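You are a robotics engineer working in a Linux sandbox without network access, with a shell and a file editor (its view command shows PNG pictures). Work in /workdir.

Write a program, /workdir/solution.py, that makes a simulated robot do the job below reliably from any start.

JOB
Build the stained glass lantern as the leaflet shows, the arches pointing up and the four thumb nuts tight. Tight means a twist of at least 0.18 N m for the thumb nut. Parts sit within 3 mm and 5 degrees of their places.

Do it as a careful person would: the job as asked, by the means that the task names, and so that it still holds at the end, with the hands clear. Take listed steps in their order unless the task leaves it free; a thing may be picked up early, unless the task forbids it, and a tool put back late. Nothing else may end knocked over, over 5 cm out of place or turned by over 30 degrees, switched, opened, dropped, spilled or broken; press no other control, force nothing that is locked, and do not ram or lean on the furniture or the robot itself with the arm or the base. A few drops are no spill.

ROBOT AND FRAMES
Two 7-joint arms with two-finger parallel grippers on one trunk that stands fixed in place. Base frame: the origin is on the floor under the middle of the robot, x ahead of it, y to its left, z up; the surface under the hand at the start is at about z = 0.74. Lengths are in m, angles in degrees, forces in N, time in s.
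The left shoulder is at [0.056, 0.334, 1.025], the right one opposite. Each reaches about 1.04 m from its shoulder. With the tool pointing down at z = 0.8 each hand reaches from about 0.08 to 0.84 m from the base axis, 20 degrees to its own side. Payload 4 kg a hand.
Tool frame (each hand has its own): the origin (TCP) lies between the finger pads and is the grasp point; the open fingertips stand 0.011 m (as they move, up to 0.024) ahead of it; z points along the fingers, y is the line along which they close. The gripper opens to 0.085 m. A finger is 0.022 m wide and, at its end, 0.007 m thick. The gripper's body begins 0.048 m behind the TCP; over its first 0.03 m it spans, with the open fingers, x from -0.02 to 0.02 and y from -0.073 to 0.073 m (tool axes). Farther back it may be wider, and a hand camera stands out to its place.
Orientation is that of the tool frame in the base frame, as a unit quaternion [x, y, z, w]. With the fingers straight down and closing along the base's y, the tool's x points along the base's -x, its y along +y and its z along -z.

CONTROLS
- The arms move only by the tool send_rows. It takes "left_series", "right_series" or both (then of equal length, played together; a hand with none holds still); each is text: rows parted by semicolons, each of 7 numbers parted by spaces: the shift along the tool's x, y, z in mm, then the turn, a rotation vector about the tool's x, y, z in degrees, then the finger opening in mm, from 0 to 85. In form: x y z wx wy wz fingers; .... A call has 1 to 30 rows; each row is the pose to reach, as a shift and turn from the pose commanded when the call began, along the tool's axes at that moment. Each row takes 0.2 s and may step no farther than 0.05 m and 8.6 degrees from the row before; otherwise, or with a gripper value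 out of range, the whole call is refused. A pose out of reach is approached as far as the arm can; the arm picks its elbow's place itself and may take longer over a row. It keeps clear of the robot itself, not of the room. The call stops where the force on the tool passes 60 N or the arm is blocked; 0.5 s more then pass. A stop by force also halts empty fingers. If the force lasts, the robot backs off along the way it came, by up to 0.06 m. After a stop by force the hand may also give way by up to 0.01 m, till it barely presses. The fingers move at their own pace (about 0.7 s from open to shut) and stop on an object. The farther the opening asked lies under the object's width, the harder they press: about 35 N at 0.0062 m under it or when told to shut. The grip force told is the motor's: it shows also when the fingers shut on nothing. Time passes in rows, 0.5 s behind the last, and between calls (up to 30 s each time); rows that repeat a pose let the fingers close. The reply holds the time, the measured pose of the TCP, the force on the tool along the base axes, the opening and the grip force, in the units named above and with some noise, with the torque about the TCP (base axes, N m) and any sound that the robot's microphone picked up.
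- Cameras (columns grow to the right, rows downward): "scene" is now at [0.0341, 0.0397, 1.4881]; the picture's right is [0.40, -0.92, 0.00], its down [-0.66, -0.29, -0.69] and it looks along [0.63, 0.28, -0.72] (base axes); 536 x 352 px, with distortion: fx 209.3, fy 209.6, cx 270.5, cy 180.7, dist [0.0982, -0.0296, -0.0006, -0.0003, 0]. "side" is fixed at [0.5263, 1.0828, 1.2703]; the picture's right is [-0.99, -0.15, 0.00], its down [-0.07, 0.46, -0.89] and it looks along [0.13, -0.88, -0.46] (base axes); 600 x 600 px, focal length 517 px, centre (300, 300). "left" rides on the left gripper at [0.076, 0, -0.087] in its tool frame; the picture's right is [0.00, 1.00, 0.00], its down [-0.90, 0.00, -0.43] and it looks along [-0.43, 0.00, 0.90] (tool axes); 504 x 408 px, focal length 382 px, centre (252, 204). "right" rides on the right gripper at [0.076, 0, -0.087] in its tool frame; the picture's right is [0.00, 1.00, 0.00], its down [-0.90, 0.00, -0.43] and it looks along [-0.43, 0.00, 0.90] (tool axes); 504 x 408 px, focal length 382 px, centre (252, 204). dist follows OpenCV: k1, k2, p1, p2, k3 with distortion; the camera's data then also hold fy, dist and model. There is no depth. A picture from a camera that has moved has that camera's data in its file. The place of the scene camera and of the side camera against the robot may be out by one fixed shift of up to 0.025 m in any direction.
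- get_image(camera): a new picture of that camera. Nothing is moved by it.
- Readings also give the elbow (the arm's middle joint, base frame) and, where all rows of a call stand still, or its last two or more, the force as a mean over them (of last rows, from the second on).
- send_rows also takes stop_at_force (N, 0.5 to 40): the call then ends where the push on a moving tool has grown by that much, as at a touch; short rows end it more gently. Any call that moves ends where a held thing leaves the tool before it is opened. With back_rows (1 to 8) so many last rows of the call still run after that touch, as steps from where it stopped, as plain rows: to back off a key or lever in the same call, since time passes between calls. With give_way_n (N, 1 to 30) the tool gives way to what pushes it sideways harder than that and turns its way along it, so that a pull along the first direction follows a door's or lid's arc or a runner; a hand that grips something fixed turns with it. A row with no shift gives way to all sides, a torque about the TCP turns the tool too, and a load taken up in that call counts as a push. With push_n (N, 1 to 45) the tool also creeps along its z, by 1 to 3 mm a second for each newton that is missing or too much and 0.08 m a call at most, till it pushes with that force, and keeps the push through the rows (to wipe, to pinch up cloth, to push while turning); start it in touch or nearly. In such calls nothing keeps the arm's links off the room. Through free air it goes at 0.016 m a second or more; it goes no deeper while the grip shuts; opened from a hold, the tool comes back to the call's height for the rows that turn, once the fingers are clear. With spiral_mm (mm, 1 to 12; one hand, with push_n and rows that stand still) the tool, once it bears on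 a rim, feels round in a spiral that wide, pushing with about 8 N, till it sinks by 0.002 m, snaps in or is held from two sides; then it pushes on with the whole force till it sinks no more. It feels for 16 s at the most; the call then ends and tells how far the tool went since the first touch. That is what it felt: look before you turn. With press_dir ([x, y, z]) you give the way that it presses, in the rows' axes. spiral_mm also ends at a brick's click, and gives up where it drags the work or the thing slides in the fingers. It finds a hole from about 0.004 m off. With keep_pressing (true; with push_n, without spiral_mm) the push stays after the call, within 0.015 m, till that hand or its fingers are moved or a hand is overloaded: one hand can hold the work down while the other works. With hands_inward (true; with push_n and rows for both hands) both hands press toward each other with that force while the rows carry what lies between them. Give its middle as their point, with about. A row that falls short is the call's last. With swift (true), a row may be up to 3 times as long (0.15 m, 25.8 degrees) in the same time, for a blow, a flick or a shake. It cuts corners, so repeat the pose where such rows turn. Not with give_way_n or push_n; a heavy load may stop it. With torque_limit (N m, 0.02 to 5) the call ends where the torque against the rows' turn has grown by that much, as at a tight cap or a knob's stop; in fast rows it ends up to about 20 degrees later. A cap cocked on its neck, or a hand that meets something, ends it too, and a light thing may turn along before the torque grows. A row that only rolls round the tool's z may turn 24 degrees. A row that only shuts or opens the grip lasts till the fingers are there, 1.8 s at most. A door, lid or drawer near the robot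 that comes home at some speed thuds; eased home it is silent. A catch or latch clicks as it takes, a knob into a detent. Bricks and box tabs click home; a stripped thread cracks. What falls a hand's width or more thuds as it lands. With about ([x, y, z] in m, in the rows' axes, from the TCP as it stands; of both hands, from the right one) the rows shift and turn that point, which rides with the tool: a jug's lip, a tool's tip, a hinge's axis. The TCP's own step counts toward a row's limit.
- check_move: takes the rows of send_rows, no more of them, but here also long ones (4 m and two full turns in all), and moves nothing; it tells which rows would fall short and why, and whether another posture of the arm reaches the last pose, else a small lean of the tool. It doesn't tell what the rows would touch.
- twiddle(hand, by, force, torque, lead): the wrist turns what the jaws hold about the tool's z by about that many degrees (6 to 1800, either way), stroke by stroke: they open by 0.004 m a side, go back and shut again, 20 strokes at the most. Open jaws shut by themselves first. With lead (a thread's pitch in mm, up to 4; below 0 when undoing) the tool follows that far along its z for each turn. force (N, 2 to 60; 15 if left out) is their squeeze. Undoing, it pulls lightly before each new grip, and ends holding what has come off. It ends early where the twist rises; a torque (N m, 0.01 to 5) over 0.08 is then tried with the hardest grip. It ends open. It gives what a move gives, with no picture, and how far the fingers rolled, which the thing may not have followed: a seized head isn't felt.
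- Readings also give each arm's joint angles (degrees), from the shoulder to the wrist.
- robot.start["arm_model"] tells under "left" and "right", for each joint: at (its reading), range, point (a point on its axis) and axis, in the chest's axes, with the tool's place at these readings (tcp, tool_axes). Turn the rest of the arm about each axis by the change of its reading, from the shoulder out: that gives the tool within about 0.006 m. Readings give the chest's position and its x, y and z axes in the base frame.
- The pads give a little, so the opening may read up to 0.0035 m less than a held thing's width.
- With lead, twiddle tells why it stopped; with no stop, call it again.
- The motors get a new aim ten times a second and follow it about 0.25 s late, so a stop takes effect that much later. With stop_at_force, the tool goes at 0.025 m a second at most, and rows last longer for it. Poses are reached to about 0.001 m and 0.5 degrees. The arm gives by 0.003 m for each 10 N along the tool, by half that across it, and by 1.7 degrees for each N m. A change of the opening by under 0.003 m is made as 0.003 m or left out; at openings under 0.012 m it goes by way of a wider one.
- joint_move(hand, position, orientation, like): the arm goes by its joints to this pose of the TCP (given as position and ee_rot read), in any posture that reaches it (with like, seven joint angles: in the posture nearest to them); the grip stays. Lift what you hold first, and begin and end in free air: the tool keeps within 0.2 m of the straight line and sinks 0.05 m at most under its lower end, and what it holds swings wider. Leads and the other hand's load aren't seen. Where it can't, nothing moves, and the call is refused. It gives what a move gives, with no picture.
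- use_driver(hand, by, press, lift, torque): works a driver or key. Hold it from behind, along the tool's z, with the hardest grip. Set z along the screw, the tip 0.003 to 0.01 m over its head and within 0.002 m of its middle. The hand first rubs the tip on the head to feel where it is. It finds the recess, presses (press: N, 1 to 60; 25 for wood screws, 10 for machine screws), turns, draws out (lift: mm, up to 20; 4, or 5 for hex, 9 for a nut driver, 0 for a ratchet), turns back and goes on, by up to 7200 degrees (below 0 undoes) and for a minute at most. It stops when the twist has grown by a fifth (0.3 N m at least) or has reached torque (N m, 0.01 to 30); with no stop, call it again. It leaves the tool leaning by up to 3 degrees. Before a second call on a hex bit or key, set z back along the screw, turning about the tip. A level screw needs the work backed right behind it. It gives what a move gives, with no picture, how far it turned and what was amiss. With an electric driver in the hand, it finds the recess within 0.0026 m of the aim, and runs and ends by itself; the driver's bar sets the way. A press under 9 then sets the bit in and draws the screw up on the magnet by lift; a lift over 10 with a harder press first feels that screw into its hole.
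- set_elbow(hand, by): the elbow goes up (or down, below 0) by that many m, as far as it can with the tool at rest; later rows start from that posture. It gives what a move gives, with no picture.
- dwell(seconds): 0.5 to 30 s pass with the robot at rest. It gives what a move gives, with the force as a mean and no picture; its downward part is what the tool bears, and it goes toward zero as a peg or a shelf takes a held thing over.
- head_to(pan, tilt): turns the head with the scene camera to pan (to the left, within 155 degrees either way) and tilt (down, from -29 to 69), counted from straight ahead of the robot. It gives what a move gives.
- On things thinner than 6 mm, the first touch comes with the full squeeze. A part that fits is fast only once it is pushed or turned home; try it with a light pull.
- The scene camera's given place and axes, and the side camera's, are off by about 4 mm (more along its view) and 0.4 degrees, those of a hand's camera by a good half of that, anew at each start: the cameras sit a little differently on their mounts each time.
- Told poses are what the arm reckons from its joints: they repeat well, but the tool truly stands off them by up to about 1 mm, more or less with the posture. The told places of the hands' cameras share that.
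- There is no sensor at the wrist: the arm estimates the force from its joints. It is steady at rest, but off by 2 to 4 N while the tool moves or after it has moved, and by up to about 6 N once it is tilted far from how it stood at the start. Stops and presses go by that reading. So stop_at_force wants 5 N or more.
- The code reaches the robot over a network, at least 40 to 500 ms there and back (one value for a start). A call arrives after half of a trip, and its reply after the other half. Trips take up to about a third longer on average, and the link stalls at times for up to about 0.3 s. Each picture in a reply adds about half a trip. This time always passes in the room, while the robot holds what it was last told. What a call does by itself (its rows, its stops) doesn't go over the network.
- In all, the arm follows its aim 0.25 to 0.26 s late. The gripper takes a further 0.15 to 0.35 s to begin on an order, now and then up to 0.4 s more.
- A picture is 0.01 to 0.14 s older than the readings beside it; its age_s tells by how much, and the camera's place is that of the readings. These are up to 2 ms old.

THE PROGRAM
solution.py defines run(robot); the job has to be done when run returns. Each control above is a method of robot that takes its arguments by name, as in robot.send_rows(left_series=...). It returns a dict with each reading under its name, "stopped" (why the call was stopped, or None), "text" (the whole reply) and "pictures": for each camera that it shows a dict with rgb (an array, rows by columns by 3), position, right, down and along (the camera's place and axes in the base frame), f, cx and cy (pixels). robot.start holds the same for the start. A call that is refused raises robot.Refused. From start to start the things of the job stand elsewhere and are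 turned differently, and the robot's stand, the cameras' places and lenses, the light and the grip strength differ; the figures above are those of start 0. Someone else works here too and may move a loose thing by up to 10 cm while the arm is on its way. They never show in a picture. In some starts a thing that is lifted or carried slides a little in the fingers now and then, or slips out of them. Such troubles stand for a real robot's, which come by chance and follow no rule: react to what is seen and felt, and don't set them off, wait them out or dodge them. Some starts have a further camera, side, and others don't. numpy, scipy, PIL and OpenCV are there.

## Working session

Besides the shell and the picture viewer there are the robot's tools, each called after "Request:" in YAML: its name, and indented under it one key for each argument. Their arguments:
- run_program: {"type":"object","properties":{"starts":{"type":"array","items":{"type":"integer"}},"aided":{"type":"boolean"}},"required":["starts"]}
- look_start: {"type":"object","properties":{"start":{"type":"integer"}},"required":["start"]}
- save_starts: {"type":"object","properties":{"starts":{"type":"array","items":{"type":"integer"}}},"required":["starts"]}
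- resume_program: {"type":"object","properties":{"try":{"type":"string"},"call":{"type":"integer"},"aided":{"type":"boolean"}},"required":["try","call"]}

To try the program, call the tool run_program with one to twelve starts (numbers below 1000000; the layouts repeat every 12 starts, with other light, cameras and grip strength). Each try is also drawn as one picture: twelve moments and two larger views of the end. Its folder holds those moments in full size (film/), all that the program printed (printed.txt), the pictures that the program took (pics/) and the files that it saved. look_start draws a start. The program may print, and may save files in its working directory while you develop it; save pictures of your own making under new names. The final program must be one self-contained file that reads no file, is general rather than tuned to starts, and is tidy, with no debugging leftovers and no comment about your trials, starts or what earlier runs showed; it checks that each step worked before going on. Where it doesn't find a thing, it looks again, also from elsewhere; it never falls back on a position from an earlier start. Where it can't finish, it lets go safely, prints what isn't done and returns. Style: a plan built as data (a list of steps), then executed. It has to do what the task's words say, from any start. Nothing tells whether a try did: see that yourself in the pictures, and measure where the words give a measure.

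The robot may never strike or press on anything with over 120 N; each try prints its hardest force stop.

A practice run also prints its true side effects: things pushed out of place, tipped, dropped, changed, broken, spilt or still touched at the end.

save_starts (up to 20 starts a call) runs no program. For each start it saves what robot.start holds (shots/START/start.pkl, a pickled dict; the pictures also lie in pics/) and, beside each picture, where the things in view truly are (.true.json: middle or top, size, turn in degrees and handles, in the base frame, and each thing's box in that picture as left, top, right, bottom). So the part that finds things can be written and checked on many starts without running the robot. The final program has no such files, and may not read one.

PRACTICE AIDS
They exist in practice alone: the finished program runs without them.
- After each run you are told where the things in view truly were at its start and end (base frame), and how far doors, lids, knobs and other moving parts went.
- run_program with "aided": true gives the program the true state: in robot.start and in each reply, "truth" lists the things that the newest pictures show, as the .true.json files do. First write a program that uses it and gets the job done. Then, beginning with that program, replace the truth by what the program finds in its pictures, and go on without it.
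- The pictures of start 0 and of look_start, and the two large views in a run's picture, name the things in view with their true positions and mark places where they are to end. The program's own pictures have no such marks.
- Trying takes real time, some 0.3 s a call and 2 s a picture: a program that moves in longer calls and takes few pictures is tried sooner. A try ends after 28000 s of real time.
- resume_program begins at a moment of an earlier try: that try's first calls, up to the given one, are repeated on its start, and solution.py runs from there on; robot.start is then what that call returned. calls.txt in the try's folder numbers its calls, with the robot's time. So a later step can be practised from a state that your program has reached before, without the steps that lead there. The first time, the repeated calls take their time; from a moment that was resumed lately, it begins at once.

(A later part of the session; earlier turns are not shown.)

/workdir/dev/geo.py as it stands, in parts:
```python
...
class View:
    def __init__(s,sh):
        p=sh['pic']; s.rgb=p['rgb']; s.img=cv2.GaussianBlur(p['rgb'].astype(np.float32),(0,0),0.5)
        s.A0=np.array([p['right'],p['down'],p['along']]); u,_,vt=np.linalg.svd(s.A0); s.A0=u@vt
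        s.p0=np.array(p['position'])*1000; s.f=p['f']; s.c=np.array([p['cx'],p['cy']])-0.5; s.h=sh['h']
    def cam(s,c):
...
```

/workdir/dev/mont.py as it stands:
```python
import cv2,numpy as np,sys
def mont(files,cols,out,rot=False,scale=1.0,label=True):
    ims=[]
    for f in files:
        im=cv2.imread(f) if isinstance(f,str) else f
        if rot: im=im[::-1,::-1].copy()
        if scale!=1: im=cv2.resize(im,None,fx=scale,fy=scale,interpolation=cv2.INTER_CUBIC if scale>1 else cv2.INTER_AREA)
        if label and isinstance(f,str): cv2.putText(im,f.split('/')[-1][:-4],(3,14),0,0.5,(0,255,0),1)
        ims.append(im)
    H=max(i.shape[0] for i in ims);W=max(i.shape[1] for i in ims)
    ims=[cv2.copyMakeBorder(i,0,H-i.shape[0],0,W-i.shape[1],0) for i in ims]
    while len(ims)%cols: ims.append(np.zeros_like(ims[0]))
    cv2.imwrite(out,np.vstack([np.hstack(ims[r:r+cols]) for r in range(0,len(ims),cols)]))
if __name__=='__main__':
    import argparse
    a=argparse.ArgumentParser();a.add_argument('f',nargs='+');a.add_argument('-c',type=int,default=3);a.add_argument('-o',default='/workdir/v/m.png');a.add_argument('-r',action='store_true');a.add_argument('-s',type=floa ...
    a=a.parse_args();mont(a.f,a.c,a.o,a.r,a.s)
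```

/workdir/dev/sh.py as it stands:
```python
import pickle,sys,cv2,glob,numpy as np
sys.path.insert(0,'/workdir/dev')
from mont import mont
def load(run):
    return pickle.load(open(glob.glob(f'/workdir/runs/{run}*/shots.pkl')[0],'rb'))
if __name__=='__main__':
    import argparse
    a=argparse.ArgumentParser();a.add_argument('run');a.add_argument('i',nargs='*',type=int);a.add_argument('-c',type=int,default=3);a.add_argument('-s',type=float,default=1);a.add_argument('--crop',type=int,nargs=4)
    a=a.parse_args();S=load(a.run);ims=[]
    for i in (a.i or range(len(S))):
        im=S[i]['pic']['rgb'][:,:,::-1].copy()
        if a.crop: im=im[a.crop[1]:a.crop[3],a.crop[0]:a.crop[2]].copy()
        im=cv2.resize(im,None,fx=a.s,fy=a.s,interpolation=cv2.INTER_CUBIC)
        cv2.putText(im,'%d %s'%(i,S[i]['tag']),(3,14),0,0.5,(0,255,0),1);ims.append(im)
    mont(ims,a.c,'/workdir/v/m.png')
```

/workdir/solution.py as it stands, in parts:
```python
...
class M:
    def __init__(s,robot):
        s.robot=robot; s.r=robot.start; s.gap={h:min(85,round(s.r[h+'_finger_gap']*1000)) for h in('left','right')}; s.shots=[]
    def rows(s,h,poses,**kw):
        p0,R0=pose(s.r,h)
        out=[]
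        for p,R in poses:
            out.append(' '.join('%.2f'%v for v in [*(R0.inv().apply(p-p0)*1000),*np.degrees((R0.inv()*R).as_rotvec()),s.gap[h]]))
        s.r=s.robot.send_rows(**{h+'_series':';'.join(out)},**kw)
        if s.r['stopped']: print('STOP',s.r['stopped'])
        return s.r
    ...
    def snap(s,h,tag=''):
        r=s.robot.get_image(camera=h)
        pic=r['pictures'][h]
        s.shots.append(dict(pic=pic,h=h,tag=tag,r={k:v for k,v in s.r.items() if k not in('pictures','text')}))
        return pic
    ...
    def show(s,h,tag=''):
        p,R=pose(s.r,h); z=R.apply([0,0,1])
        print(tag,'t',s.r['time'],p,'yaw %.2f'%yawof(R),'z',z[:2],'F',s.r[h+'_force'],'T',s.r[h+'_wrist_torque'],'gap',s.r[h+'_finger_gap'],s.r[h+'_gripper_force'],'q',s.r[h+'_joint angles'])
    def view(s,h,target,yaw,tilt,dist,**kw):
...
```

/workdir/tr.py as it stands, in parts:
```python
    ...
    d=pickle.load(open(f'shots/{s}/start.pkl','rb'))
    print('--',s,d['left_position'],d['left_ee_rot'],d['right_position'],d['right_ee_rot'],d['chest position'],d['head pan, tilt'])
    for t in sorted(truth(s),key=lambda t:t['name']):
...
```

```bash
mkdir -p /workdir/src; cd /workdir
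cat > src/a_head.py <<'E'
"""Build the stained glass lantern with two arms, guided by the hand cameras.

Lengths are in mm and angles in degrees. A pose is a 4 x 4 matrix in the base frame of the robot.
Every part has its origin in the middle of its underside, with z up.
"""
import heapq
import itertools
from dataclasses import dataclass, field

import cv2
import numpy as np
from scipy.spatial.transform import Rotation


class Trouble(Exception):
    """A step did not work out; it may be tried again."""


# ---------------------------------------------------------------- poses

UP = np.array([0.0, 0.0, 1.0])
DOWNWARD = np.diag([-1.0, 1.0, -1.0, 1.0])


def shift(x=0.0, y=0.0, z=0.0):
    pose = np.eye(4)
    pose[:3, 3] = x, y, z
    return pose


def turn(x=0.0, y=0.0, z=0.0):
    """The turn by a rotation vector."""
    pose = np.eye(4)
    pose[:3, :3] = Rotation.from_rotvec([x, y, z], degrees=True).as_matrix()
    return pose


def placed(x, y, z, yaw=0.0):
    return shift(x, y, z) @ turn(z=yaw)


def inverse(pose):
    return np.linalg.inv(pose)


def moved(pose, points):
    return np.asarray(points, float) @ pose[:3, :3].T + pose[:3, 3]


def turn_of(pose):
    return Rotation.from_matrix(pose[:3, :3]).as_rotvec(degrees=True)


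def turned_about(pose, pivot, rotation):
    return shift(*pivot) @ turn(*rotation) @ shift(*-np.asarray(pivot)) @ pose


def heading(vector):
    return np.degrees(np.arctan2(vector[1], vector[0]))


def wrapped(angle, period=360.0):
    return (angle + period / 2) % period - period / 2


def norm(vector):
    return float(np.linalg.norm(vector))


def swing_and_yaw(pose):
    """Splits a pose into the lean of its z axis from upright (a rotation vector) and a yaw."""
    axis = np.cross(UP, pose[:3, 2])
    swing = axis / max(norm(axis), 1e-9) * np.degrees(np.arctan2(norm(axis), pose[2, 2]))
    return swing, heading((turn(*-swing) @ pose)[:3, 0])


def lean_of(pose):
    return float(np.degrees(np.arccos(np.clip(pose[2, 2], -1, 1))))


def tool_pose(place, yaw, tilt=0.0):
    """The hand points down, its camera looks toward yaw; tilt swings the fingertips that way."""
    return placed(*place, yaw) @ turn(y=-tilt) @ DOWNWARD
E
cat > src/d_arm.py <<'E'


# ---------------------------------------------------------------- the arms

class Arm:
    """One arm with its gripper and hand camera."""

    def __init__(self, rig, name):
        self.rig, self.name = rig, name
        start = rig.robot.start
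        model = start["arm_model"][name]
        joints = np.array(model["point"]) * 1000
        self.shoulder = joints[1] @ np.array(start["chest axes"]) + np.array(start["chest position"]) * 1000
        self.span = norm(joints[3] - joints[1]) + norm(joints[5] - joints[3])
        self.hand_length = norm(np.array(model["tcp"]) * 1000 - joints[5])
        self.roll_sign = np.sign(np.dot(model["axis"][6], model["tool_axes"][2]))
        self.side = np.sign(self.shoulder[1])
        self.aim = self.pose
        self.opening = 85.0
        self.mount_error = np.eye(4)
        self.calibrated = False

    def reading(self, what):
        return np.array(self.rig.reading[f"{self.name}_{what}"], float)

    @property
    def pose(self):
        pose = shift(*self.reading("position") * 1000)
        pose[:3, :3] = Rotation.from_quat(self.reading("ee_rot")).as_matrix()
        return pose

    @property
    def gap(self):
        return float(self.reading("finger_gap")) * 1000

    @property
    def force(self):
        return self.reading("force")

    def wrist(self, pose):
        return pose[:3, 3] - self.hand_length * pose[:3, 2]

    def spare_reach(self, pose):
        return self.span - norm(self.wrist(pose) - self.shoulder)

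    def bearing(self, place):
        return heading(np.asarray(place)[:2] - self.shoulder[:2])

    def roll(self, pose):
        """About how far the last joint stands from the middle of its range in this pose."""
        return wrapped(swing_and_yaw(pose @ DOWNWARD)[1] - self.bearing(self.wrist(pose)) - 180)

    def within_reach(self, pose, spare=12.0):
        """The pose, leaned toward the shoulder as far as is needed to reach it."""
        axis = np.cross(pose[:3, 3] - self.shoulder, UP)
        for lean in np.arange(0, 60, 0.5):
            leaned = turned_about(pose, pose[:3, 3], axis / norm(axis) * lean)
            if self.spare_reach(leaned) >= spare:
                break
        return leaned

    def line(self, start, goal, step=45.0, swing_step=7.0, start_roll=None):
        """Poses along a straight line; the hand turns the way round that its last joint allows."""
        (swing0, yaw0), (swing1, _) = swing_and_yaw(start @ DOWNWARD), swing_and_yaw(goal @ DOWNWARD)
        roll0 = self.roll(start)
        if start_roll is not None:
            roll0 = start_roll + wrapped(roll0 - start_roll)
        yaw_change = self.roll(goal) - roll0 + wrapped(self.bearing(self.wrist(goal)) - self.bearing(self.wrist(start)))
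        way = goal[:3, 3] - start[:3, 3]
        count = int(np.ceil(max(norm(way) / step, (abs(yaw_change) + norm(swing1 - swing0)) / swing_step, 1)))
        return [shift(*start[:3, 3] + t * way) @ turn(*swing0 + t * (swing1 - swing0)) @ turn(z=yaw0 + t * yaw_change)
                @ DOWNWARD for t in np.arange(1, count + 1) / count]

    def route(self, goals, **pace):
        """Poses from the present aim through all the goals."""
        poses, last = [], self.aim
        roll = -self.roll_sign * self.reading("joint angles")[6]
        for goal in goals:
            poses += self.line(last, goal, start_roll=roll, **pace)
            last, roll = goal, None
        return poses

    def move(self, *goals, step=45.0, rest=0, **options):
        """Moves straight through the goals. Tells why it stopped early, or None."""
        poses = self.route(goals, step=step)
        return self.rig.play({self: poses + poses[-1:] * rest}, **options)

    def set_opening(self, opening):
        self.opening = opening
        self.rig.play({self: [self.aim]}, free=False)

    def look(self):
        picture = self.rig.robot.get_image(camera=self.name)["pictures"][self.name]
        return View(picture, self)


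class Rig:
    """The robot: its two arms and their latest readings."""

    def __init__(self, robot):
        self.robot, self.reading = robot, robot.start
        self.arms = [Arm(self, "left"), Arm(self, "right")]

    def other(self, arm):
        return self.arms[1 - self.arms.index(arm)]

    def call(self, control, **arguments):
        try:
            self.reading = getattr(self.robot, control)(**arguments)
        except self.robot.Refused as refusal:
            raise Trouble(f"the robot refused a move: {refusal}") from refusal
        return self.reading["stopped"]

    def play(self, routes, free=True, **options):
        """Plays a list of poses for one arm or each. Free moves end in free air, where a reading tells the aim."""
        count = max(len(poses) for poses in routes.values())
        routes = {arm: poses + poses[-1:] * (count - len(poses)) for arm, poses in routes.items()}
        for first in range(0, count, 30):
            series = {f"{arm.name}_series": self.rows(arm, poses[first:first + 30]) for arm, poses in routes.items()}
            stopped = self.call("send_rows", **series, **options)
            for arm, poses in routes.items():
                arm.aim = arm.pose if stopped else poses[first:first + 30][-1]
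            if stopped:
                return stopped
        if free:
            for arm in routes:
                error = inverse(arm.aim) @ arm.pose
                share = 0.35 if norm(error[:3, 3]) < 1.5 and norm(turn_of(error)) < 1.0 else 1.0
                arm.aim = arm.aim @ shift(*error[:3, 3] * share) @ turn(*turn_of(error) * share)
        return None

    @staticmethod
    def rows(arm, poses):
        steps = [inverse(arm.aim) @ pose for pose in poses]
        turns = [turn_of(step) for step in steps]
        for i in range(1, len(turns)):
            other_way = turns[i] * (1 - 360 / max(norm(turns[i]), 1e-9))
            if norm(other_way - turns[i - 1]) < norm(turns[i] - turns[i - 1]):
                turns[i] = other_way
        return ";".join(" ".join(f"{value:.3f}" for value in (*step[:3, 3], *rotation, arm.opening))
                        for step, rotation in zip(steps, turns))
E
cat > dev/t_survey.py <<'E'
import pickle
SH=[]
class View:
    def __init__(s,pic,arm):
        SH.append(dict(pic=pic,h=arm.name,tag='',r={k:v for k,v in arm.rig.reading.items() if k not in('pictures','text','truth')}))
def run(robot):
    rig=Rig(robot); L,R=rig.arms
    for (xl,yl,tl),(xr,yr,tr) in [((450,200,25),(450,-320,25)),((680,200,42),(680,-320,42)),((680,500,42),(680,-30,42)),((450,500,25),(450,-30,25))]:
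        rt={a:a.route([tool_pose((x,y,1060),180,-t)]) for a,(x,y,t) in ((L,(xl,yl,tl)),(R,(xr,yr,tr)))}
        rt={a:p+p[-1:] for a,p in rt.items()}
        s=rig.play(rt)
        if s: print(s)
        L.look();R.look()
    pickle.dump(SH,open('shots.pkl','wb'))
    print(L.reading('joint angles'),R.reading('joint angles'))
E
cat src/a_head.py src/d_arm.py dev/t_survey.py > solution.py
```

```text
(no output)
```

Request:
run_program:
  starts: [12,13,14,15,16,17,18,31,20,21,34,23]

```text
start 12: the program ran to its end; ended at 15 s after 13 calls; force stops 0; side effects: none; picture: runs/008_start12/film.png
truly, at the start (base frame, m): lantern base middle [0.647, 0.197, 0.807], turned -2.0 degrees; corner post middle [0.44, 0.192, 0.801], turned -74.0 degrees; corner post middle [0.458, 0.128, 0.801], turned -74.0 degrees; corner post middle [0.504, 0.21, 0.801], turned -74.0 degrees; corner post middle [0.522, 0.146, 0.801], turned -74.0 degrees; candle middle [0.838, 0.111, 0.765], turned -135.0 degrees; blue pane middle [0.739, 0.372, 0.798], turned -89.0 degrees; red pane middle [0.635, 0.37, 0.798], turned -89.0 degrees; green pane middle [0.791, 0.372, 0.798], turned -89.0 degrees; yellow pane middle [0.687, 0.371, 0.798], turned -89.0 degrees; crown plate middle [0.516, 0.487, 0.749], turned 42.0 degrees; lantern roof middle [0.43, -0.003, 0.775], turned 76.0 degrees; thumb nut middle [0.617, -0.135, 0.754], turned -166.0 degrees; thumb nut middle [0.692, -0.001, 0.754], turned -74.0 degrees; thumb nut middle [0.565, -0.113, 0.754], turned 105.0 degrees; thumb nut middle [0.567, -0.192, 0.754], turned -144.0 degrees
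truly, at the end (base frame, m): lantern base middle [0.647, 0.197, 0.807], turned -2.0 degrees; corner post middle [0.44, 0.192, 0.801], turned -74.0 degrees; corner post middle [0.458, 0.128, 0.801], turned -74.0 degrees; corner post middle [0.504, 0.21, 0.801], turned -74.0 degrees; corner post middle [0.522, 0.146, 0.801], turned -74.0 degrees; candle middle [0.838, 0.111, 0.765], turned -135.0 degrees; blue pane middle [0.739, 0.372, 0.798], turned -89.0 degrees; red pane middle [0.635, 0.37, 0.798], turned -89.0 degrees; green pane middle [0.791, 0.372, 0.798], turned -89.0 degrees; yellow pane middle [0.687, 0.371, 0.798], turned -89.0 degrees; crown plate middle [0.516, 0.487, 0.749], turned 42.0 degrees; lantern roof middle [0.43, -0.003, 0.775], turned 76.0 degrees; thumb nut middle [0.617, -0.135, 0.754], turned -166.0 degrees; thumb nut middle [0.692, -0.001, 0.754], turned -74.0 degrees; thumb nut middle [0.565, -0.113, 0.754], turned 105.0 degrees; thumb nut middle [0.567, -0.192, 0.754], turned -144.0 degrees
[-39.6   2.   -6.1 107.6 -17.4  50.5  42.6] [ 69.7  13.4  26.1  95.2  14.2  55.2 -51.5]

start 13: the program ran to its end; ended at 16 s after 13 calls; force stops 0; side effects: none; picture: runs/008_start13/film.png
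truly, at the start (base frame, m): lantern base middle [0.558, 0.102, 0.807], turned -53.0 degrees; corner post middle [0.519, -0.073, 0.801], turned -84.0 degrees; corner post middle [0.526, -0.139, 0.801], turned -84.0 degrees; corner post middle [0.585, -0.066, 0.801], turned -84.0 degrees; corner post middle [0.591, -0.132, 0.801], turned -84.0 degrees; candle middle [0.883, -0.065, 0.765], turned -90.0 degrees; blue pane middle [0.662, 0.268, 0.798], turned -91.0 degrees; red pane middle [0.558, 0.269, 0.798], turned -91.0 degrees; green pane middle [0.714, 0.267, 0.798], turned -91.0 degrees; yellow pane middle [0.61, 0.268, 0.798], turned -91.0 degrees; crown plate middle [0.586, 0.454, 0.749], turned -65.0 degrees; lantern roof middle [0.601, -0.238, 0.775], turned 71.0 degrees; thumb nut middle [0.702, -0.076, 0.754], turned -20.0 degrees; thumb nut middle [0.707, -0.248, 0.754], turned -116.0 degrees; thumb nut middle [0.698, 0.145, 0.754], turned -106.0 degrees; thumb nut middle [0.821, -0.09, 0.754], turned -29.0 degrees
truly, at the end (base frame, m): lantern base middle [0.558, 0.102, 0.807], turned -53.0 degrees; corner post middle [0.519, -0.073, 0.801], turned -84.0 degrees; corner post middle [0.526, -0.139, 0.801], turned -84.0 degrees; corner post middle [0.585, -0.066, 0.801], turned -84.0 degrees; corner post middle [0.591, -0.132, 0.801], turned -84.0 degrees; candle middle [0.883, -0.065, 0.765], turned -90.0 degrees; blue pane middle [0.662, 0.268, 0.798], turned -91.0 degrees; red pane middle [0.558, 0.269, 0.798], turned -91.0 degrees; green pane middle [0.714, 0.267, 0.798], turned -91.0 degrees; yellow pane middle [0.61, 0.268, 0.798], turned -91.0 degrees; crown plate middle [0.586, 0.454, 0.749], turned -65.0 degrees; lantern roof middle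 [0.601, -0.238, 0.775], turned 71.0 degrees; thumb nut middle [0.702, -0.076, 0.754], turned -20.0 degrees; thumb nut middle [0.707, -0.248, 0.754], turned -116.0 degrees; thumb nut middle [0.698, 0.145, 0.754], turned -106.0 degrees; thumb nut middle [0.821, -0.09, 0.754], turned -29.0 degrees
[-102.9   17.   -85.4  106.2   10.8   48.9   15.7] [ 51.3  13.    3.   94.5  21.4  57.  -57.8]

start 14: the program ran to its end; ended at 15 s after 13 calls; force stops 0; side effects: none; picture: runs/008_start14/film.png
truly, at the start (base frame, m): lantern base middle [0.602, 0.212, 0.807], turned 10.0 degrees; corner post middle [0.54, 0.058, 0.801], turned -73.0 degrees; corner post middle [0.559, -0.005, 0.801], turned -73.0 degrees; corner post middle [0.603, 0.077, 0.801], turned -73.0 degrees; corner post middle [0.622, 0.014, 0.801], turned -73.0 degrees; candle middle [0.763, -0.012, 0.765], turned -76.0 degrees; blue pane middle [0.653, 0.367, 0.798], turned -91.0 degrees; red pane middle [0.55, 0.369, 0.798], turned -91.0 degrees; green pane middle [0.705, 0.366, 0.798], turned -91.0 degrees; yellow pane middle [0.601, 0.368, 0.798], turned -91.0 degrees; crown plate middle [0.611, 0.505, 0.749], turned 171.0 degrees; lantern roof middle [0.752, 0.189, 0.775], turned -179.0 degrees; thumb nut middle [0.742, 0.086, 0.754], turned 73.0 degrees; thumb nut middle [0.871, -0.04, 0.754], turned 23.0 degrees; thumb nut middle [0.488, 0.314, 0.754], turned -11.0 degrees; thumb nut middle [0.532, -0.181, 0.754], turned 180.0 degrees
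truly, at the end (base frame, m): lantern base middle [0.602, 0.212, 0.807], turned 10.0 degrees; corner post middle [0.54, 0.058, 0.801], turned -73.0 degrees; corner post middle [0.559, -0.005, 0.801], turned -73.0 degrees; corner post middle [0.603, 0.077, 0.801], turned -73.0 degrees; corner post middle [0.622, 0.014, 0.801], turned -73.0 degrees; candle middle [0.763, -0.012, 0.765], turned -76.0 degrees; blue pane middle [0.653, 0.367, 0.798], turned -91.0 degrees; red pane middle [0.55, 0.369, 0.798], turned -91.0 degrees; green pane middle [0.705, 0.366, 0.798], turned -91.0 degrees; yellow pane middle [0.601, 0.368, 0.798], turned -91.0 degrees; crown plate middle [0.611, 0.505, 0.749], turned 171.0 degrees; lantern roof middle [0.752, 0.189, 0.775], turned -179.0 degrees; thumb nut middle [0.742, 0.086, 0.754], turned 73.0 degrees; thumb nut middle [0.871, -0.04, 0.754], turned 23.0 degrees; thumb nut middle [0.488, 0.314, 0.754], turned -11.0 degrees; thumb nut middle [0.532, -0.181, 0.754], turned 180.0 degrees
[-38.9   1.9  -5.4 107.6 -17.6  50.4  42.3] [ 75.3  13.9  33.2  95.5  12.   54.9 -49.4]

start 15: the program ran to its end; ended at 15 s after 13 calls; force stops 0; side effects: none; picture: runs/008_start15/film.png
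truly, at the start (base frame, m): lantern base middle [0.601, 0.153, 0.807], turned -147.0 degrees; corner post middle [0.561, 0.0, 0.801], turned -104.0 degrees; corner post middle [0.545, -0.064, 0.801], turned -104.0 degrees; corner post middle [0.625, -0.015, 0.801], turned -104.0 degrees; corner post middle [0.609, -0.079, 0.801], turned -104.0 degrees; candle middle [0.914, -0.114, 0.765], turned -38.0 degrees; blue pane middle [0.703, 0.315, 0.798], turned -90.0 degrees; red pane middle [0.599, 0.315, 0.798], turned -90.0 degrees; green pane middle [0.755, 0.315, 0.798], turned -90.0 degrees; yellow pane middle [0.651, 0.315, 0.798], turned -90.0 degrees; crown plate middle [0.545, 0.503, 0.749], turned -20.0 degrees; lantern roof middle [0.805, 0.133, 0.775], turned -171.0 degrees; thumb nut middle [0.671, -0.16, 0.754], turned -98.0 degrees; thumb nut middle [0.763, -0.001, 0.754], turned 145.0 degrees; thumb nut middle [0.724, -0.21, 0.754], turned 94.0 degrees; thumb nut middle [0.596, -0.269, 0.754], turned 161.0 degrees
truly, at the end (base frame, m): lantern base middle [0.601, 0.153, 0.807], turned -147.0 degrees; corner post middle [0.561, 0.0, 0.801], turned -104.0 degrees; corner post middle [0.545, -0.064, 0.801], turned -104.0 degrees; corner post middle [0.625, -0.015, 0.801], turned -104.0 degrees; corner post middle [0.609, -0.079, 0.801], turned -104.0 degrees; candle middle [0.914, -0.114, 0.765], turned -38.0 degrees; blue pane middle [0.703, 0.315, 0.798], turned -90.0 degrees; red pane middle [0.599, 0.315, 0.798], turned -90.0 degrees; green pane middle [0.755, 0.315, 0.798], turned -90.0 degrees; yellow pane middle [0.651, 0.315, 0.798], turned -90.0 degrees; crown plate middle [0.545, 0.503, 0.749], turned -20.0 degrees; lantern roof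 middle [0.805, 0.133, 0.775], turned -171.0 degrees; thumb nut middle [0.671, -0.16, 0.754], turned -98.0 degrees; thumb nut middle [0.763, -0.001, 0.754], turned 145.0 degrees; thumb nut middle [0.724, -0.21, 0.754], turned 94.0 degrees; thumb nut middle [0.596, -0.269, 0.754], turned 161.0 degrees
[ 12.3   0.6  47.1 109.3 -19.   50.6  44.3] [ 58.9  12.9  12.5  94.7  18.4  56.5 -55. ]

start 16: the program ran to its end; ended at 17 s after 13 calls; force stops 0; side effects: none; picture: runs/008_start16/film.png
truly, at the start (base frame, m): lantern base middle [0.512, 0.059, 0.807], turned -77.0 degrees; corner post middle [0.636, -0.045, 0.801], turned -91.0 degrees; corner post middle [0.635, -0.111, 0.801], turned -91.0 degrees; corner post middle [0.702, -0.046, 0.801], turned -91.0 degrees; corner post middle [0.701, -0.112, 0.801], turned -91.0 degrees; candle middle [0.528, -0.124, 0.765], turned -164.0 degrees; blue pane middle [0.622, 0.251, 0.798], turned -68.0 degrees; red pane middle [0.526, 0.212, 0.798], turned -68.0 degrees; green pane middle [0.67, 0.271, 0.798], turned -68.0 degrees; yellow pane middle [0.574, 0.232, 0.798], turned -68.0 degrees; crown plate middle [0.794, 0.312, 0.749], turned -82.0 degrees; lantern roof middle [0.804, -0.034, 0.775], turned 109.0 degrees; thumb nut middle [0.493, -0.236, 0.754], turned 108.0 degrees; thumb nut middle [0.665, -0.179, 0.754], turned 149.0 degrees; thumb nut middle [0.63, 0.125, 0.754], turned -108.0 degrees; thumb nut middle [0.593, -0.29, 0.754], turned -15.0 degrees
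truly, at the end (base frame, m): lantern base middle [0.512, 0.059, 0.807], turned -77.0 degrees; corner post middle [0.636, -0.045, 0.801], turned -91.0 degrees; corner post middle [0.635, -0.111, 0.801], turned -91.0 degrees; corner post middle [0.702, -0.046, 0.801], turned -91.0 degrees; corner post middle [0.701, -0.112, 0.801], turned -91.0 degrees; candle middle [0.528, -0.124, 0.765], turned -164.0 degrees; blue pane middle [0.622, 0.251, 0.798], turned -68.0 degrees; red pane middle [0.526, 0.212, 0.798], turned -68.0 degrees; green pane middle [0.67, 0.271, 0.798], turned -68.0 degrees; yellow pane middle [0.574, 0.232, 0.798], turned -68.0 degrees; crown plate middle [0.794, 0.312, 0.749], turned -82.0 degrees; lantern roof middle [0.804, -0.034, 0.775], turned 109.0 degrees; thumb nut middle [0.493, -0.236, 0.754], turned 108.0 degrees; thumb nut middle [0.665, -0.179, 0.754], turned 149.0 degrees; thumb nut middle [0.63, 0.125, 0.754], turned -108.0 degrees; thumb nut middle [0.593, -0.29, 0.754], turned -15.0 degrees
[-71.7   3.8 -40.4 106.5 -13.5  49.9  38.7] [ 27.1  15.5 -28.6  93.4  31.7  61.1 -66.6]

start 17: the program ran to its end; ended at 17 s after 13 calls; force stops 0; side effects: none; picture: runs/008_start17/film.png
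truly, at the start (base frame, m): lantern base middle [0.728, 0.154, 0.807], turned 5.0 degrees; corner post middle [0.636, 0.019, 0.801], turned -81.0 degrees; corner post middle [0.646, -0.046, 0.801], turned -81.0 degrees; corner post middle [0.701, 0.029, 0.801], turned -81.0 degrees; corner post middle [0.711, -0.036, 0.801], turned -81.0 degrees; candle middle [0.561, 0.084, 0.765], turned 58.0 degrees; blue pane middle [0.718, 0.317, 0.798], turned -97.0 degrees; red pane middle [0.615, 0.329, 0.798], turned -97.0 degrees; green pane middle [0.77, 0.311, 0.798], turned -97.0 degrees; yellow pane middle [0.666, 0.323, 0.798], turned -97.0 degrees; crown plate middle [0.806, 0.481, 0.749], turned -107.0 degrees; lantern roof middle [0.881, -0.035, 0.775], turned -163.0 degrees; thumb nut middle [0.444, -0.052, 0.754], turned 3.0 degrees; thumb nut middle [0.377, -0.051, 0.754], turned -56.0 degrees; thumb nut middle [0.525, -0.144, 0.754], turned 66.0 degrees; thumb nut middle [0.453, 0.063, 0.754], turned -128.0 degrees
truly, at the end (base frame, m): lantern base middle [0.728, 0.154, 0.807], turned 5.0 degrees; corner post middle [0.636, 0.019, 0.801], turned -81.0 degrees; corner post middle [0.646, -0.046, 0.801], turned -81.0 degrees; corner post middle [0.701, 0.029, 0.801], turned -81.0 degrees; corner post middle [0.711, -0.036, 0.801], turned -81.0 degrees; candle middle [0.561, 0.084, 0.765], turned 58.0 degrees; blue pane middle [0.718, 0.317, 0.798], turned -97.0 degrees; red pane middle [0.615, 0.329, 0.798], turned -97.0 degrees; green pane middle [0.77, 0.311, 0.798], turned -97.0 degrees; yellow pane middle [0.666, 0.323, 0.798], turned -97.0 degrees; crown plate middle [0.806, 0.481, 0.749], turned -107.0 degrees; lantern roof middle [0.881,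 -0.035, 0.775], turned -163.0 degrees; thumb nut middle [0.444, -0.052, 0.754], turned 3.0 degrees; thumb nut middle [0.377, -0.051, 0.754], turned -56.0 degrees; thumb nut middle [0.525, -0.144, 0.754], turned 66.0 degrees; thumb nut middle [0.453, 0.063, 0.754], turned -128.0 degrees
[-17.6   1.4  16.5 108.3 -18.5  50.6  43.4] [ 65.2  13.2  20.5  94.8  15.9  55.8 -52.7]

start 18: the program ran to its end; ended at 22 s after 13 calls; force stops 0; side effects: none; picture: runs/008_start18/film.png
truly, at the start (base frame, m): lantern base middle [0.658, 0.055, 0.807], turned 175.0 degrees; corner post middle [0.604, -0.07, 0.801], turned -92.0 degrees; corner post middle [0.602, -0.136, 0.801], turned -92.0 degrees; corner post middle [0.67, -0.072, 0.801], turned -92.0 degrees; corner post middle [0.668, -0.138, 0.801], turned -92.0 degrees; candle middle [0.812, -0.047, 0.765], turned -27.0 degrees; blue pane middle [0.664, 0.232, 0.798], turned -87.0 degrees; red pane middle [0.56, 0.227, 0.798], turned -87.0 degrees; green pane middle [0.716, 0.234, 0.798], turned -87.0 degrees; yellow pane middle [0.612, 0.229, 0.798], turned -87.0 degrees; crown plate middle [0.847, 0.398, 0.749], turned 179.0 degrees; lantern roof middle [0.859, -0.144, 0.775], turned 167.0 degrees; thumb nut middle [0.74, -0.221, 0.754], turned -23.0 degrees; thumb nut middle [0.51, -0.134, 0.754], turned 98.0 degrees; thumb nut middle [0.993, -0.201, 0.754], turned -20.0 degrees; thumb nut middle [0.759, -0.145, 0.754], turned 60.0 degrees
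truly, at the end (base frame, m): lantern base middle [0.658, 0.055, 0.807], turned 175.0 degrees; corner post middle [0.604, -0.07, 0.801], turned -92.0 degrees; corner post middle [0.602, -0.136, 0.801], turned -92.0 degrees; corner post middle [0.67, -0.072, 0.801], turned -92.0 degrees; corner post middle [0.668, -0.138, 0.801], turned -92.0 degrees; candle middle [0.812, -0.047, 0.765], turned -27.0 degrees; blue pane middle [0.664, 0.232, 0.798], turned -87.0 degrees; red pane middle [0.56, 0.227, 0.798], turned -87.0 degrees; green pane middle [0.716, 0.234, 0.798], turned -87.0 degrees; yellow pane middle [0.612, 0.229, 0.798], turned -87.0 degrees; crown plate middle [0.847, 0.398, 0.749], turned 179.0 degrees; lantern roof middle [0.859, -0.144, 0.775], turned 167.0 degrees; thumb nut middle [0.74, -0.221, 0.754], turned -23.0 degrees; thumb nut middle [0.51, -0.134, 0.754], turned 98.0 degrees; thumb nut middle [0.993, -0.201, 0.754], turned -20.0 degrees; thumb nut middle [0.759, -0.145, 0.754], turned 60.0 degrees
[-67.6   3.4 -36.  106.6 -14.4  50.2  38.9] [ 47.   13.1  -2.8  94.4  23.4  57.6 -59.4]

start 31: the program ran to its end; ended at 16 s after 13 calls; force stops 0; side effects: none; picture: runs/008_start31/film.png
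truly, at the start (base frame, m): lantern base middle [0.675, 0.168, 0.807], turned -87.0 degrees; corner post middle [0.621, 0.025, 0.801], turned -107.0 degrees; corner post middle [0.602, -0.038, 0.801], turned -107.0 degrees; corner post middle [0.684, 0.006, 0.801], turned -107.0 degrees; corner post middle [0.665, -0.057, 0.801], turned -107.0 degrees; candle middle [0.774, -0.032, 0.765], turned 148.0 degrees; blue pane middle [0.683, 0.336, 0.798], turned -80.0 degrees; red pane middle [0.581, 0.318, 0.798], turned -80.0 degrees; green pane middle [0.734, 0.345, 0.798], turned -80.0 degrees; yellow pane middle [0.632, 0.327, 0.798], turned -80.0 degrees; crown plate middle [0.743, 0.524, 0.749], turned -131.0 degrees; lantern roof middle [0.826, 0.168, 0.775], turned -18.0 degrees; thumb nut middle [0.544, 0.214, 0.754], turned 13.0 degrees; thumb nut middle [0.572, -0.121, 0.754], turned -103.0 degrees; thumb nut middle [0.537, -0.059, 0.754], turned -64.0 degrees; thumb nut middle [0.457, 0.092, 0.754], turned -146.0 degrees
truly, at the end (base frame, m): lantern base middle [0.675, 0.168, 0.807], turned -87.0 degrees; corner post middle [0.621, 0.025, 0.801], turned -107.0 degrees; corner post middle [0.602, -0.038, 0.801], turned -107.0 degrees; corner post middle [0.684, 0.006, 0.801], turned -107.0 degrees; corner post middle [0.665, -0.057, 0.801], turned -107.0 degrees; candle middle [0.774, -0.032, 0.765], turned 148.0 degrees; blue pane middle [0.683, 0.336, 0.798], turned -80.0 degrees; red pane middle [0.581, 0.318, 0.798], turned -80.0 degrees; green pane middle [0.734, 0.345, 0.798], turned -80.0 degrees; yellow pane middle [0.632, 0.327, 0.798], turned -80.0 degrees; crown plate middle [0.743, 0.524, 0.749], turned -131.0 degrees; lantern roof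 middle [0.826, 0.168, 0.775], turned -18.0 degrees; thumb nut middle [0.544, 0.214, 0.754], turned 13.0 degrees; thumb nut middle [0.572, -0.121, 0.754], turned -103.0 degrees; thumb nut middle [0.537, -0.059, 0.754], turned -64.0 degrees; thumb nut middle [0.457, 0.092, 0.754], turned -146.0 degrees
[-37.3   1.8  -3.7 108.  -17.7  50.1  42.6] [ 73.9  13.7  31.5  95.3  12.5  55.  -49.8]

start 20: the program ran to its end; ended at 16 s after 13 calls; force stops 0; side effects: none; picture: runs/008_start20/film.png
truly, at the start (base frame, m): lantern base middle [0.652, 0.002, 0.807], turned 164.0 degrees; corner post middle [0.613, -0.126, 0.801], turned -88.0 degrees; corner post middle [0.615, -0.192, 0.801], turned -88.0 degrees; corner post middle [0.679, -0.124, 0.801], turned -88.0 degrees; corner post middle [0.68, -0.19, 0.801], turned -88.0 degrees; candle middle [0.745, -0.14, 0.765], turned 20.0 degrees; blue pane middle [0.718, 0.158, 0.798], turned -88.0 degrees; red pane middle [0.614, 0.154, 0.798], turned -88.0 degrees; green pane middle [0.77, 0.16, 0.798], turned -88.0 degrees; yellow pane middle [0.666, 0.156, 0.798], turned -88.0 degrees; crown plate middle [0.74, 0.341, 0.749], turned -86.0 degrees; lantern roof middle [0.719, -0.341, 0.775], turned -172.0 degrees; thumb nut middle [0.489, 0.075, 0.754], turned -96.0 degrees; thumb nut middle [0.434, -0.228, 0.754], turned -64.0 degrees; thumb nut middle [0.905, -0.303, 0.754], turned 98.0 degrees; thumb nut middle [0.51, -0.187, 0.754], turned 126.0 degrees
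truly, at the end (base frame, m): lantern base middle [0.652, 0.002, 0.807], turned 164.0 degrees; corner post middle [0.613, -0.126, 0.801], turned -88.0 degrees; corner post middle [0.615, -0.192, 0.801], turned -88.0 degrees; corner post middle [0.679, -0.124, 0.801], turned -88.0 degrees; corner post middle [0.68, -0.19, 0.801], turned -88.0 degrees; candle middle [0.745, -0.14, 0.765], turned 20.0 degrees; blue pane middle [0.718, 0.158, 0.798], turned -88.0 degrees; red pane middle [0.614, 0.154, 0.798], turned -88.0 degrees; green pane middle [0.77, 0.16, 0.798], turned -88.0 degrees; yellow pane middle [0.666, 0.156, 0.798], turned -88.0 degrees; crown plate middle [0.74, 0.341, 0.749], turned -86.0 degrees; lantern roof middle [0.719, -0.341, 0.775], turned -172.0 degrees; thumb nut middle [0.489, 0.075, 0.754], turned -96.0 degrees; thumb nut middle [0.434, -0.228, 0.754], turned -64.0 degrees; thumb nut middle [0.905, -0.303, 0.754], turned 98.0 degrees; thumb nut middle [0.51, -0.187, 0.754], turned 126.0 degrees
[-74.9   3.8 -43.8 106.9 -13.3  49.4  38.6] [ 26.8  15.5 -29.   93.6  32.   60.8 -66.8]

start 21: the program ran to its end; ended at 14 s after 13 calls; force stops 0; side effects: none; picture: runs/008_start21/film.png
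truly, at the start (base frame, m): lantern base middle [0.596, 0.057, 0.807], turned -89.0 degrees; corner post middle [0.441, -0.079, 0.801], turned -94.0 degrees; corner post middle [0.437, -0.145, 0.801], turned -94.0 degrees; corner post middle [0.507, -0.084, 0.801], turned -94.0 degrees; corner post middle [0.502, -0.149, 0.801], turned -94.0 degrees; candle middle [0.727, -0.162, 0.765], turned 49.0 degrees; blue pane middle [0.702, 0.219, 0.798], turned -92.0 degrees; red pane middle [0.598, 0.223, 0.798], turned -92.0 degrees; green pane middle [0.754, 0.217, 0.798], turned -92.0 degrees; yellow pane middle [0.65, 0.221, 0.798], turned -92.0 degrees; crown plate middle [0.424, 0.259, 0.749], turned -114.0 degrees; lantern roof middle [0.678, -0.287, 0.775], turned -49.0 degrees; thumb nut middle [0.81, -0.088, 0.754], turned 167.0 degrees; thumb nut middle [0.487, -0.22, 0.754], turned -119.0 degrees; thumb nut middle [0.669, -0.068, 0.754], turned 134.0 degrees; thumb nut middle [0.649, -0.13, 0.754], turned -122.0 degrees
truly, at the end (base frame, m): lantern base middle [0.596, 0.057, 0.807], turned -89.0 degrees; corner post middle [0.441, -0.079, 0.801], turned -94.0 degrees; corner post middle [0.437, -0.145, 0.801], turned -94.0 degrees; corner post middle [0.507, -0.084, 0.801], turned -94.0 degrees; corner post middle [0.502, -0.149, 0.801], turned -94.0 degrees; candle middle [0.727, -0.162, 0.765], turned 49.0 degrees; blue pane middle [0.702, 0.219, 0.798], turned -92.0 degrees; red pane middle [0.598, 0.223, 0.798], turned -92.0 degrees; green pane middle [0.754, 0.217, 0.798], turned -92.0 degrees; yellow pane middle [0.65, 0.221, 0.798], turned -92.0 degrees; crown plate middle [0.424, 0.259, 0.749], turned -114.0 degrees; lantern roof middle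 [0.678, -0.287, 0.775], turned -49.0 degrees; thumb nut middle [0.81, -0.088, 0.754], turned 167.0 degrees; thumb nut middle [0.487, -0.22, 0.754], turned -119.0 degrees; thumb nut middle [0.669, -0.068, 0.754], turned 134.0 degrees; thumb nut middle [0.649, -0.13, 0.754], turned -122.0 degrees
[-99.5  10.6 -75.3 106.3  -0.6  48.3  26.6] [ 46.2  13.   -3.5  94.6  23.3  57.4 -59.5]

start 34: the program ran to its end; ended at 19 s after 13 calls; force stops 0; side effects: none; picture: runs/008_start34/film.png
truly, at the start (base frame, m): lantern base middle [0.548, 0.075, 0.807], turned 93.0 degrees; corner post middle [0.516, -0.066, 0.801], turned -111.0 degrees; corner post middle [0.492, -0.128, 0.801], turned -111.0 degrees; corner post middle [0.577, -0.09, 0.801], turned -111.0 degrees; corner post middle [0.553, -0.152, 0.801], turned -111.0 degrees; candle middle [0.705, -0.071, 0.765], turned 178.0 degrees; blue pane middle [0.653, 0.215, 0.798], turned -90.0 degrees; red pane middle [0.549, 0.215, 0.798], turned -90.0 degrees; green pane middle [0.705, 0.215, 0.798], turned -90.0 degrees; yellow pane middle [0.601, 0.215, 0.798], turned -90.0 degrees; crown plate middle [0.546, 0.413, 0.749], turned -156.0 degrees; lantern roof middle [0.821, 0.011, 0.775], turned -64.0 degrees; thumb nut middle [0.708, -0.244, 0.754], turned -61.0 degrees; thumb nut middle [0.58, -0.292, 0.754], turned 143.0 degrees; thumb nut middle [0.882, -0.123, 0.754], turned 153.0 degrees; thumb nut middle [0.694, 0.027, 0.754], turned 66.0 degrees
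truly, at the end (base frame, m): lantern base middle [0.548, 0.075, 0.807], turned 93.0 degrees; corner post middle [0.516, -0.066, 0.801], turned -111.0 degrees; corner post middle [0.492, -0.128, 0.801], turned -111.0 degrees; corner post middle [0.577, -0.09, 0.801], turned -111.0 degrees; corner post middle [0.553, -0.152, 0.801], turned -111.0 degrees; candle middle [0.705, -0.071, 0.765], turned 178.0 degrees; blue pane middle [0.653, 0.215, 0.798], turned -90.0 degrees; red pane middle [0.549, 0.215, 0.798], turned -90.0 degrees; green pane middle [0.705, 0.215, 0.798], turned -90.0 degrees; yellow pane middle [0.601, 0.215, 0.798], turned -90.0 degrees; crown plate middle [0.546, 0.413, 0.749], turned -156.0 degrees; lantern roof middle [0.821, 0.011, 0.775], turned -64.0 degrees; thumb nut middle [0.708, -0.244, 0.754], turned -61.0 degrees; thumb nut middle [0.58, -0.292, 0.754], turned 143.0 degrees; thumb nut middle [0.882, -0.123, 0.754], turned 153.0 degrees; thumb nut middle [0.694, 0.027, 0.754], turned 66.0 degrees
[-99.5  10.4 -75.2 106.4  -0.9  48.2  26.9] [ 56.2  13.2   8.8  94.4  19.8  56.9 -56.7]

start 23: the program ran to its end; ended at 15 s after 13 calls; force stops 0; side effects: none; picture: runs/008_start23/film.png
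truly, at the start (base frame, m): lantern base middle [0.652, 0.144, 0.807], turned -75.0 degrees; corner post middle [0.564, -0.017, 0.801], turned -94.0 degrees; corner post middle [0.56, -0.083, 0.801], turned -94.0 degrees; corner post middle [0.63, -0.021, 0.801], turned -94.0 degrees; corner post middle [0.626, -0.087, 0.801], turned -94.0 degrees; candle middle [0.526, -0.164, 0.765], turned -106.0 degrees; blue pane middle [0.666, 0.324, 0.798], turned -86.0 degrees; red pane middle [0.562, 0.317, 0.798], turned -86.0 degrees; green pane middle [0.717, 0.328, 0.798], turned -86.0 degrees; yellow pane middle [0.614, 0.321, 0.798], turned -86.0 degrees; crown plate middle [0.503, 0.483, 0.749], turned -3.0 degrees; lantern roof middle [0.805, 0.019, 0.775], turned 160.0 degrees; thumb nut middle [0.905, -0.057, 0.754], turned 24.0 degrees; thumb nut middle [0.498, 0.1, 0.754], turned 31.0 degrees; thumb nut middle [0.659, -0.151, 0.754], turned 108.0 degrees; thumb nut middle [0.741, -0.148, 0.754], turned 15.0 degrees
truly, at the end (base frame, m): lantern base middle [0.652, 0.144, 0.807], turned -75.0 degrees; corner post middle [0.564, -0.017, 0.801], turned -94.0 degrees; corner post middle [0.56, -0.083, 0.801], turned -94.0 degrees; corner post middle [0.63, -0.021, 0.801], turned -94.0 degrees; corner post middle [0.626, -0.087, 0.801], turned -94.0 degrees; candle middle [0.526, -0.164, 0.765], turned -106.0 degrees; blue pane middle [0.666, 0.324, 0.798], turned -86.0 degrees; red pane middle [0.562, 0.317, 0.798], turned -86.0 degrees; green pane middle [0.717, 0.328, 0.798], turned -86.0 degrees; yellow pane middle [0.614, 0.321, 0.798], turned -86.0 degrees; crown plate middle [0.503, 0.483, 0.749], turned -3.0 degrees; lantern roof middle [0.805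, 0.019, 0.775], turned 160.0 degrees; thumb nut middle [0.905, -0.057, 0.754], turned 24.0 degrees; thumb nut middle [0.498, 0.1, 0.754], turned 31.0 degrees; thumb nut middle [0.659, -0.151, 0.754], turned 108.0 degrees; thumb nut middle [0.741, -0.148, 0.754], turned 15.0 degrees
[-103.2   18.9  -88.1  106.4   14.8   49.2   11.6] [ 53.5  12.8   5.4  95.   21.2  56.6 -57.4]
```

```bash
cd /workdir; python3 dev/sh.py 008_start17 -c 4
```

```text
(no output)
```

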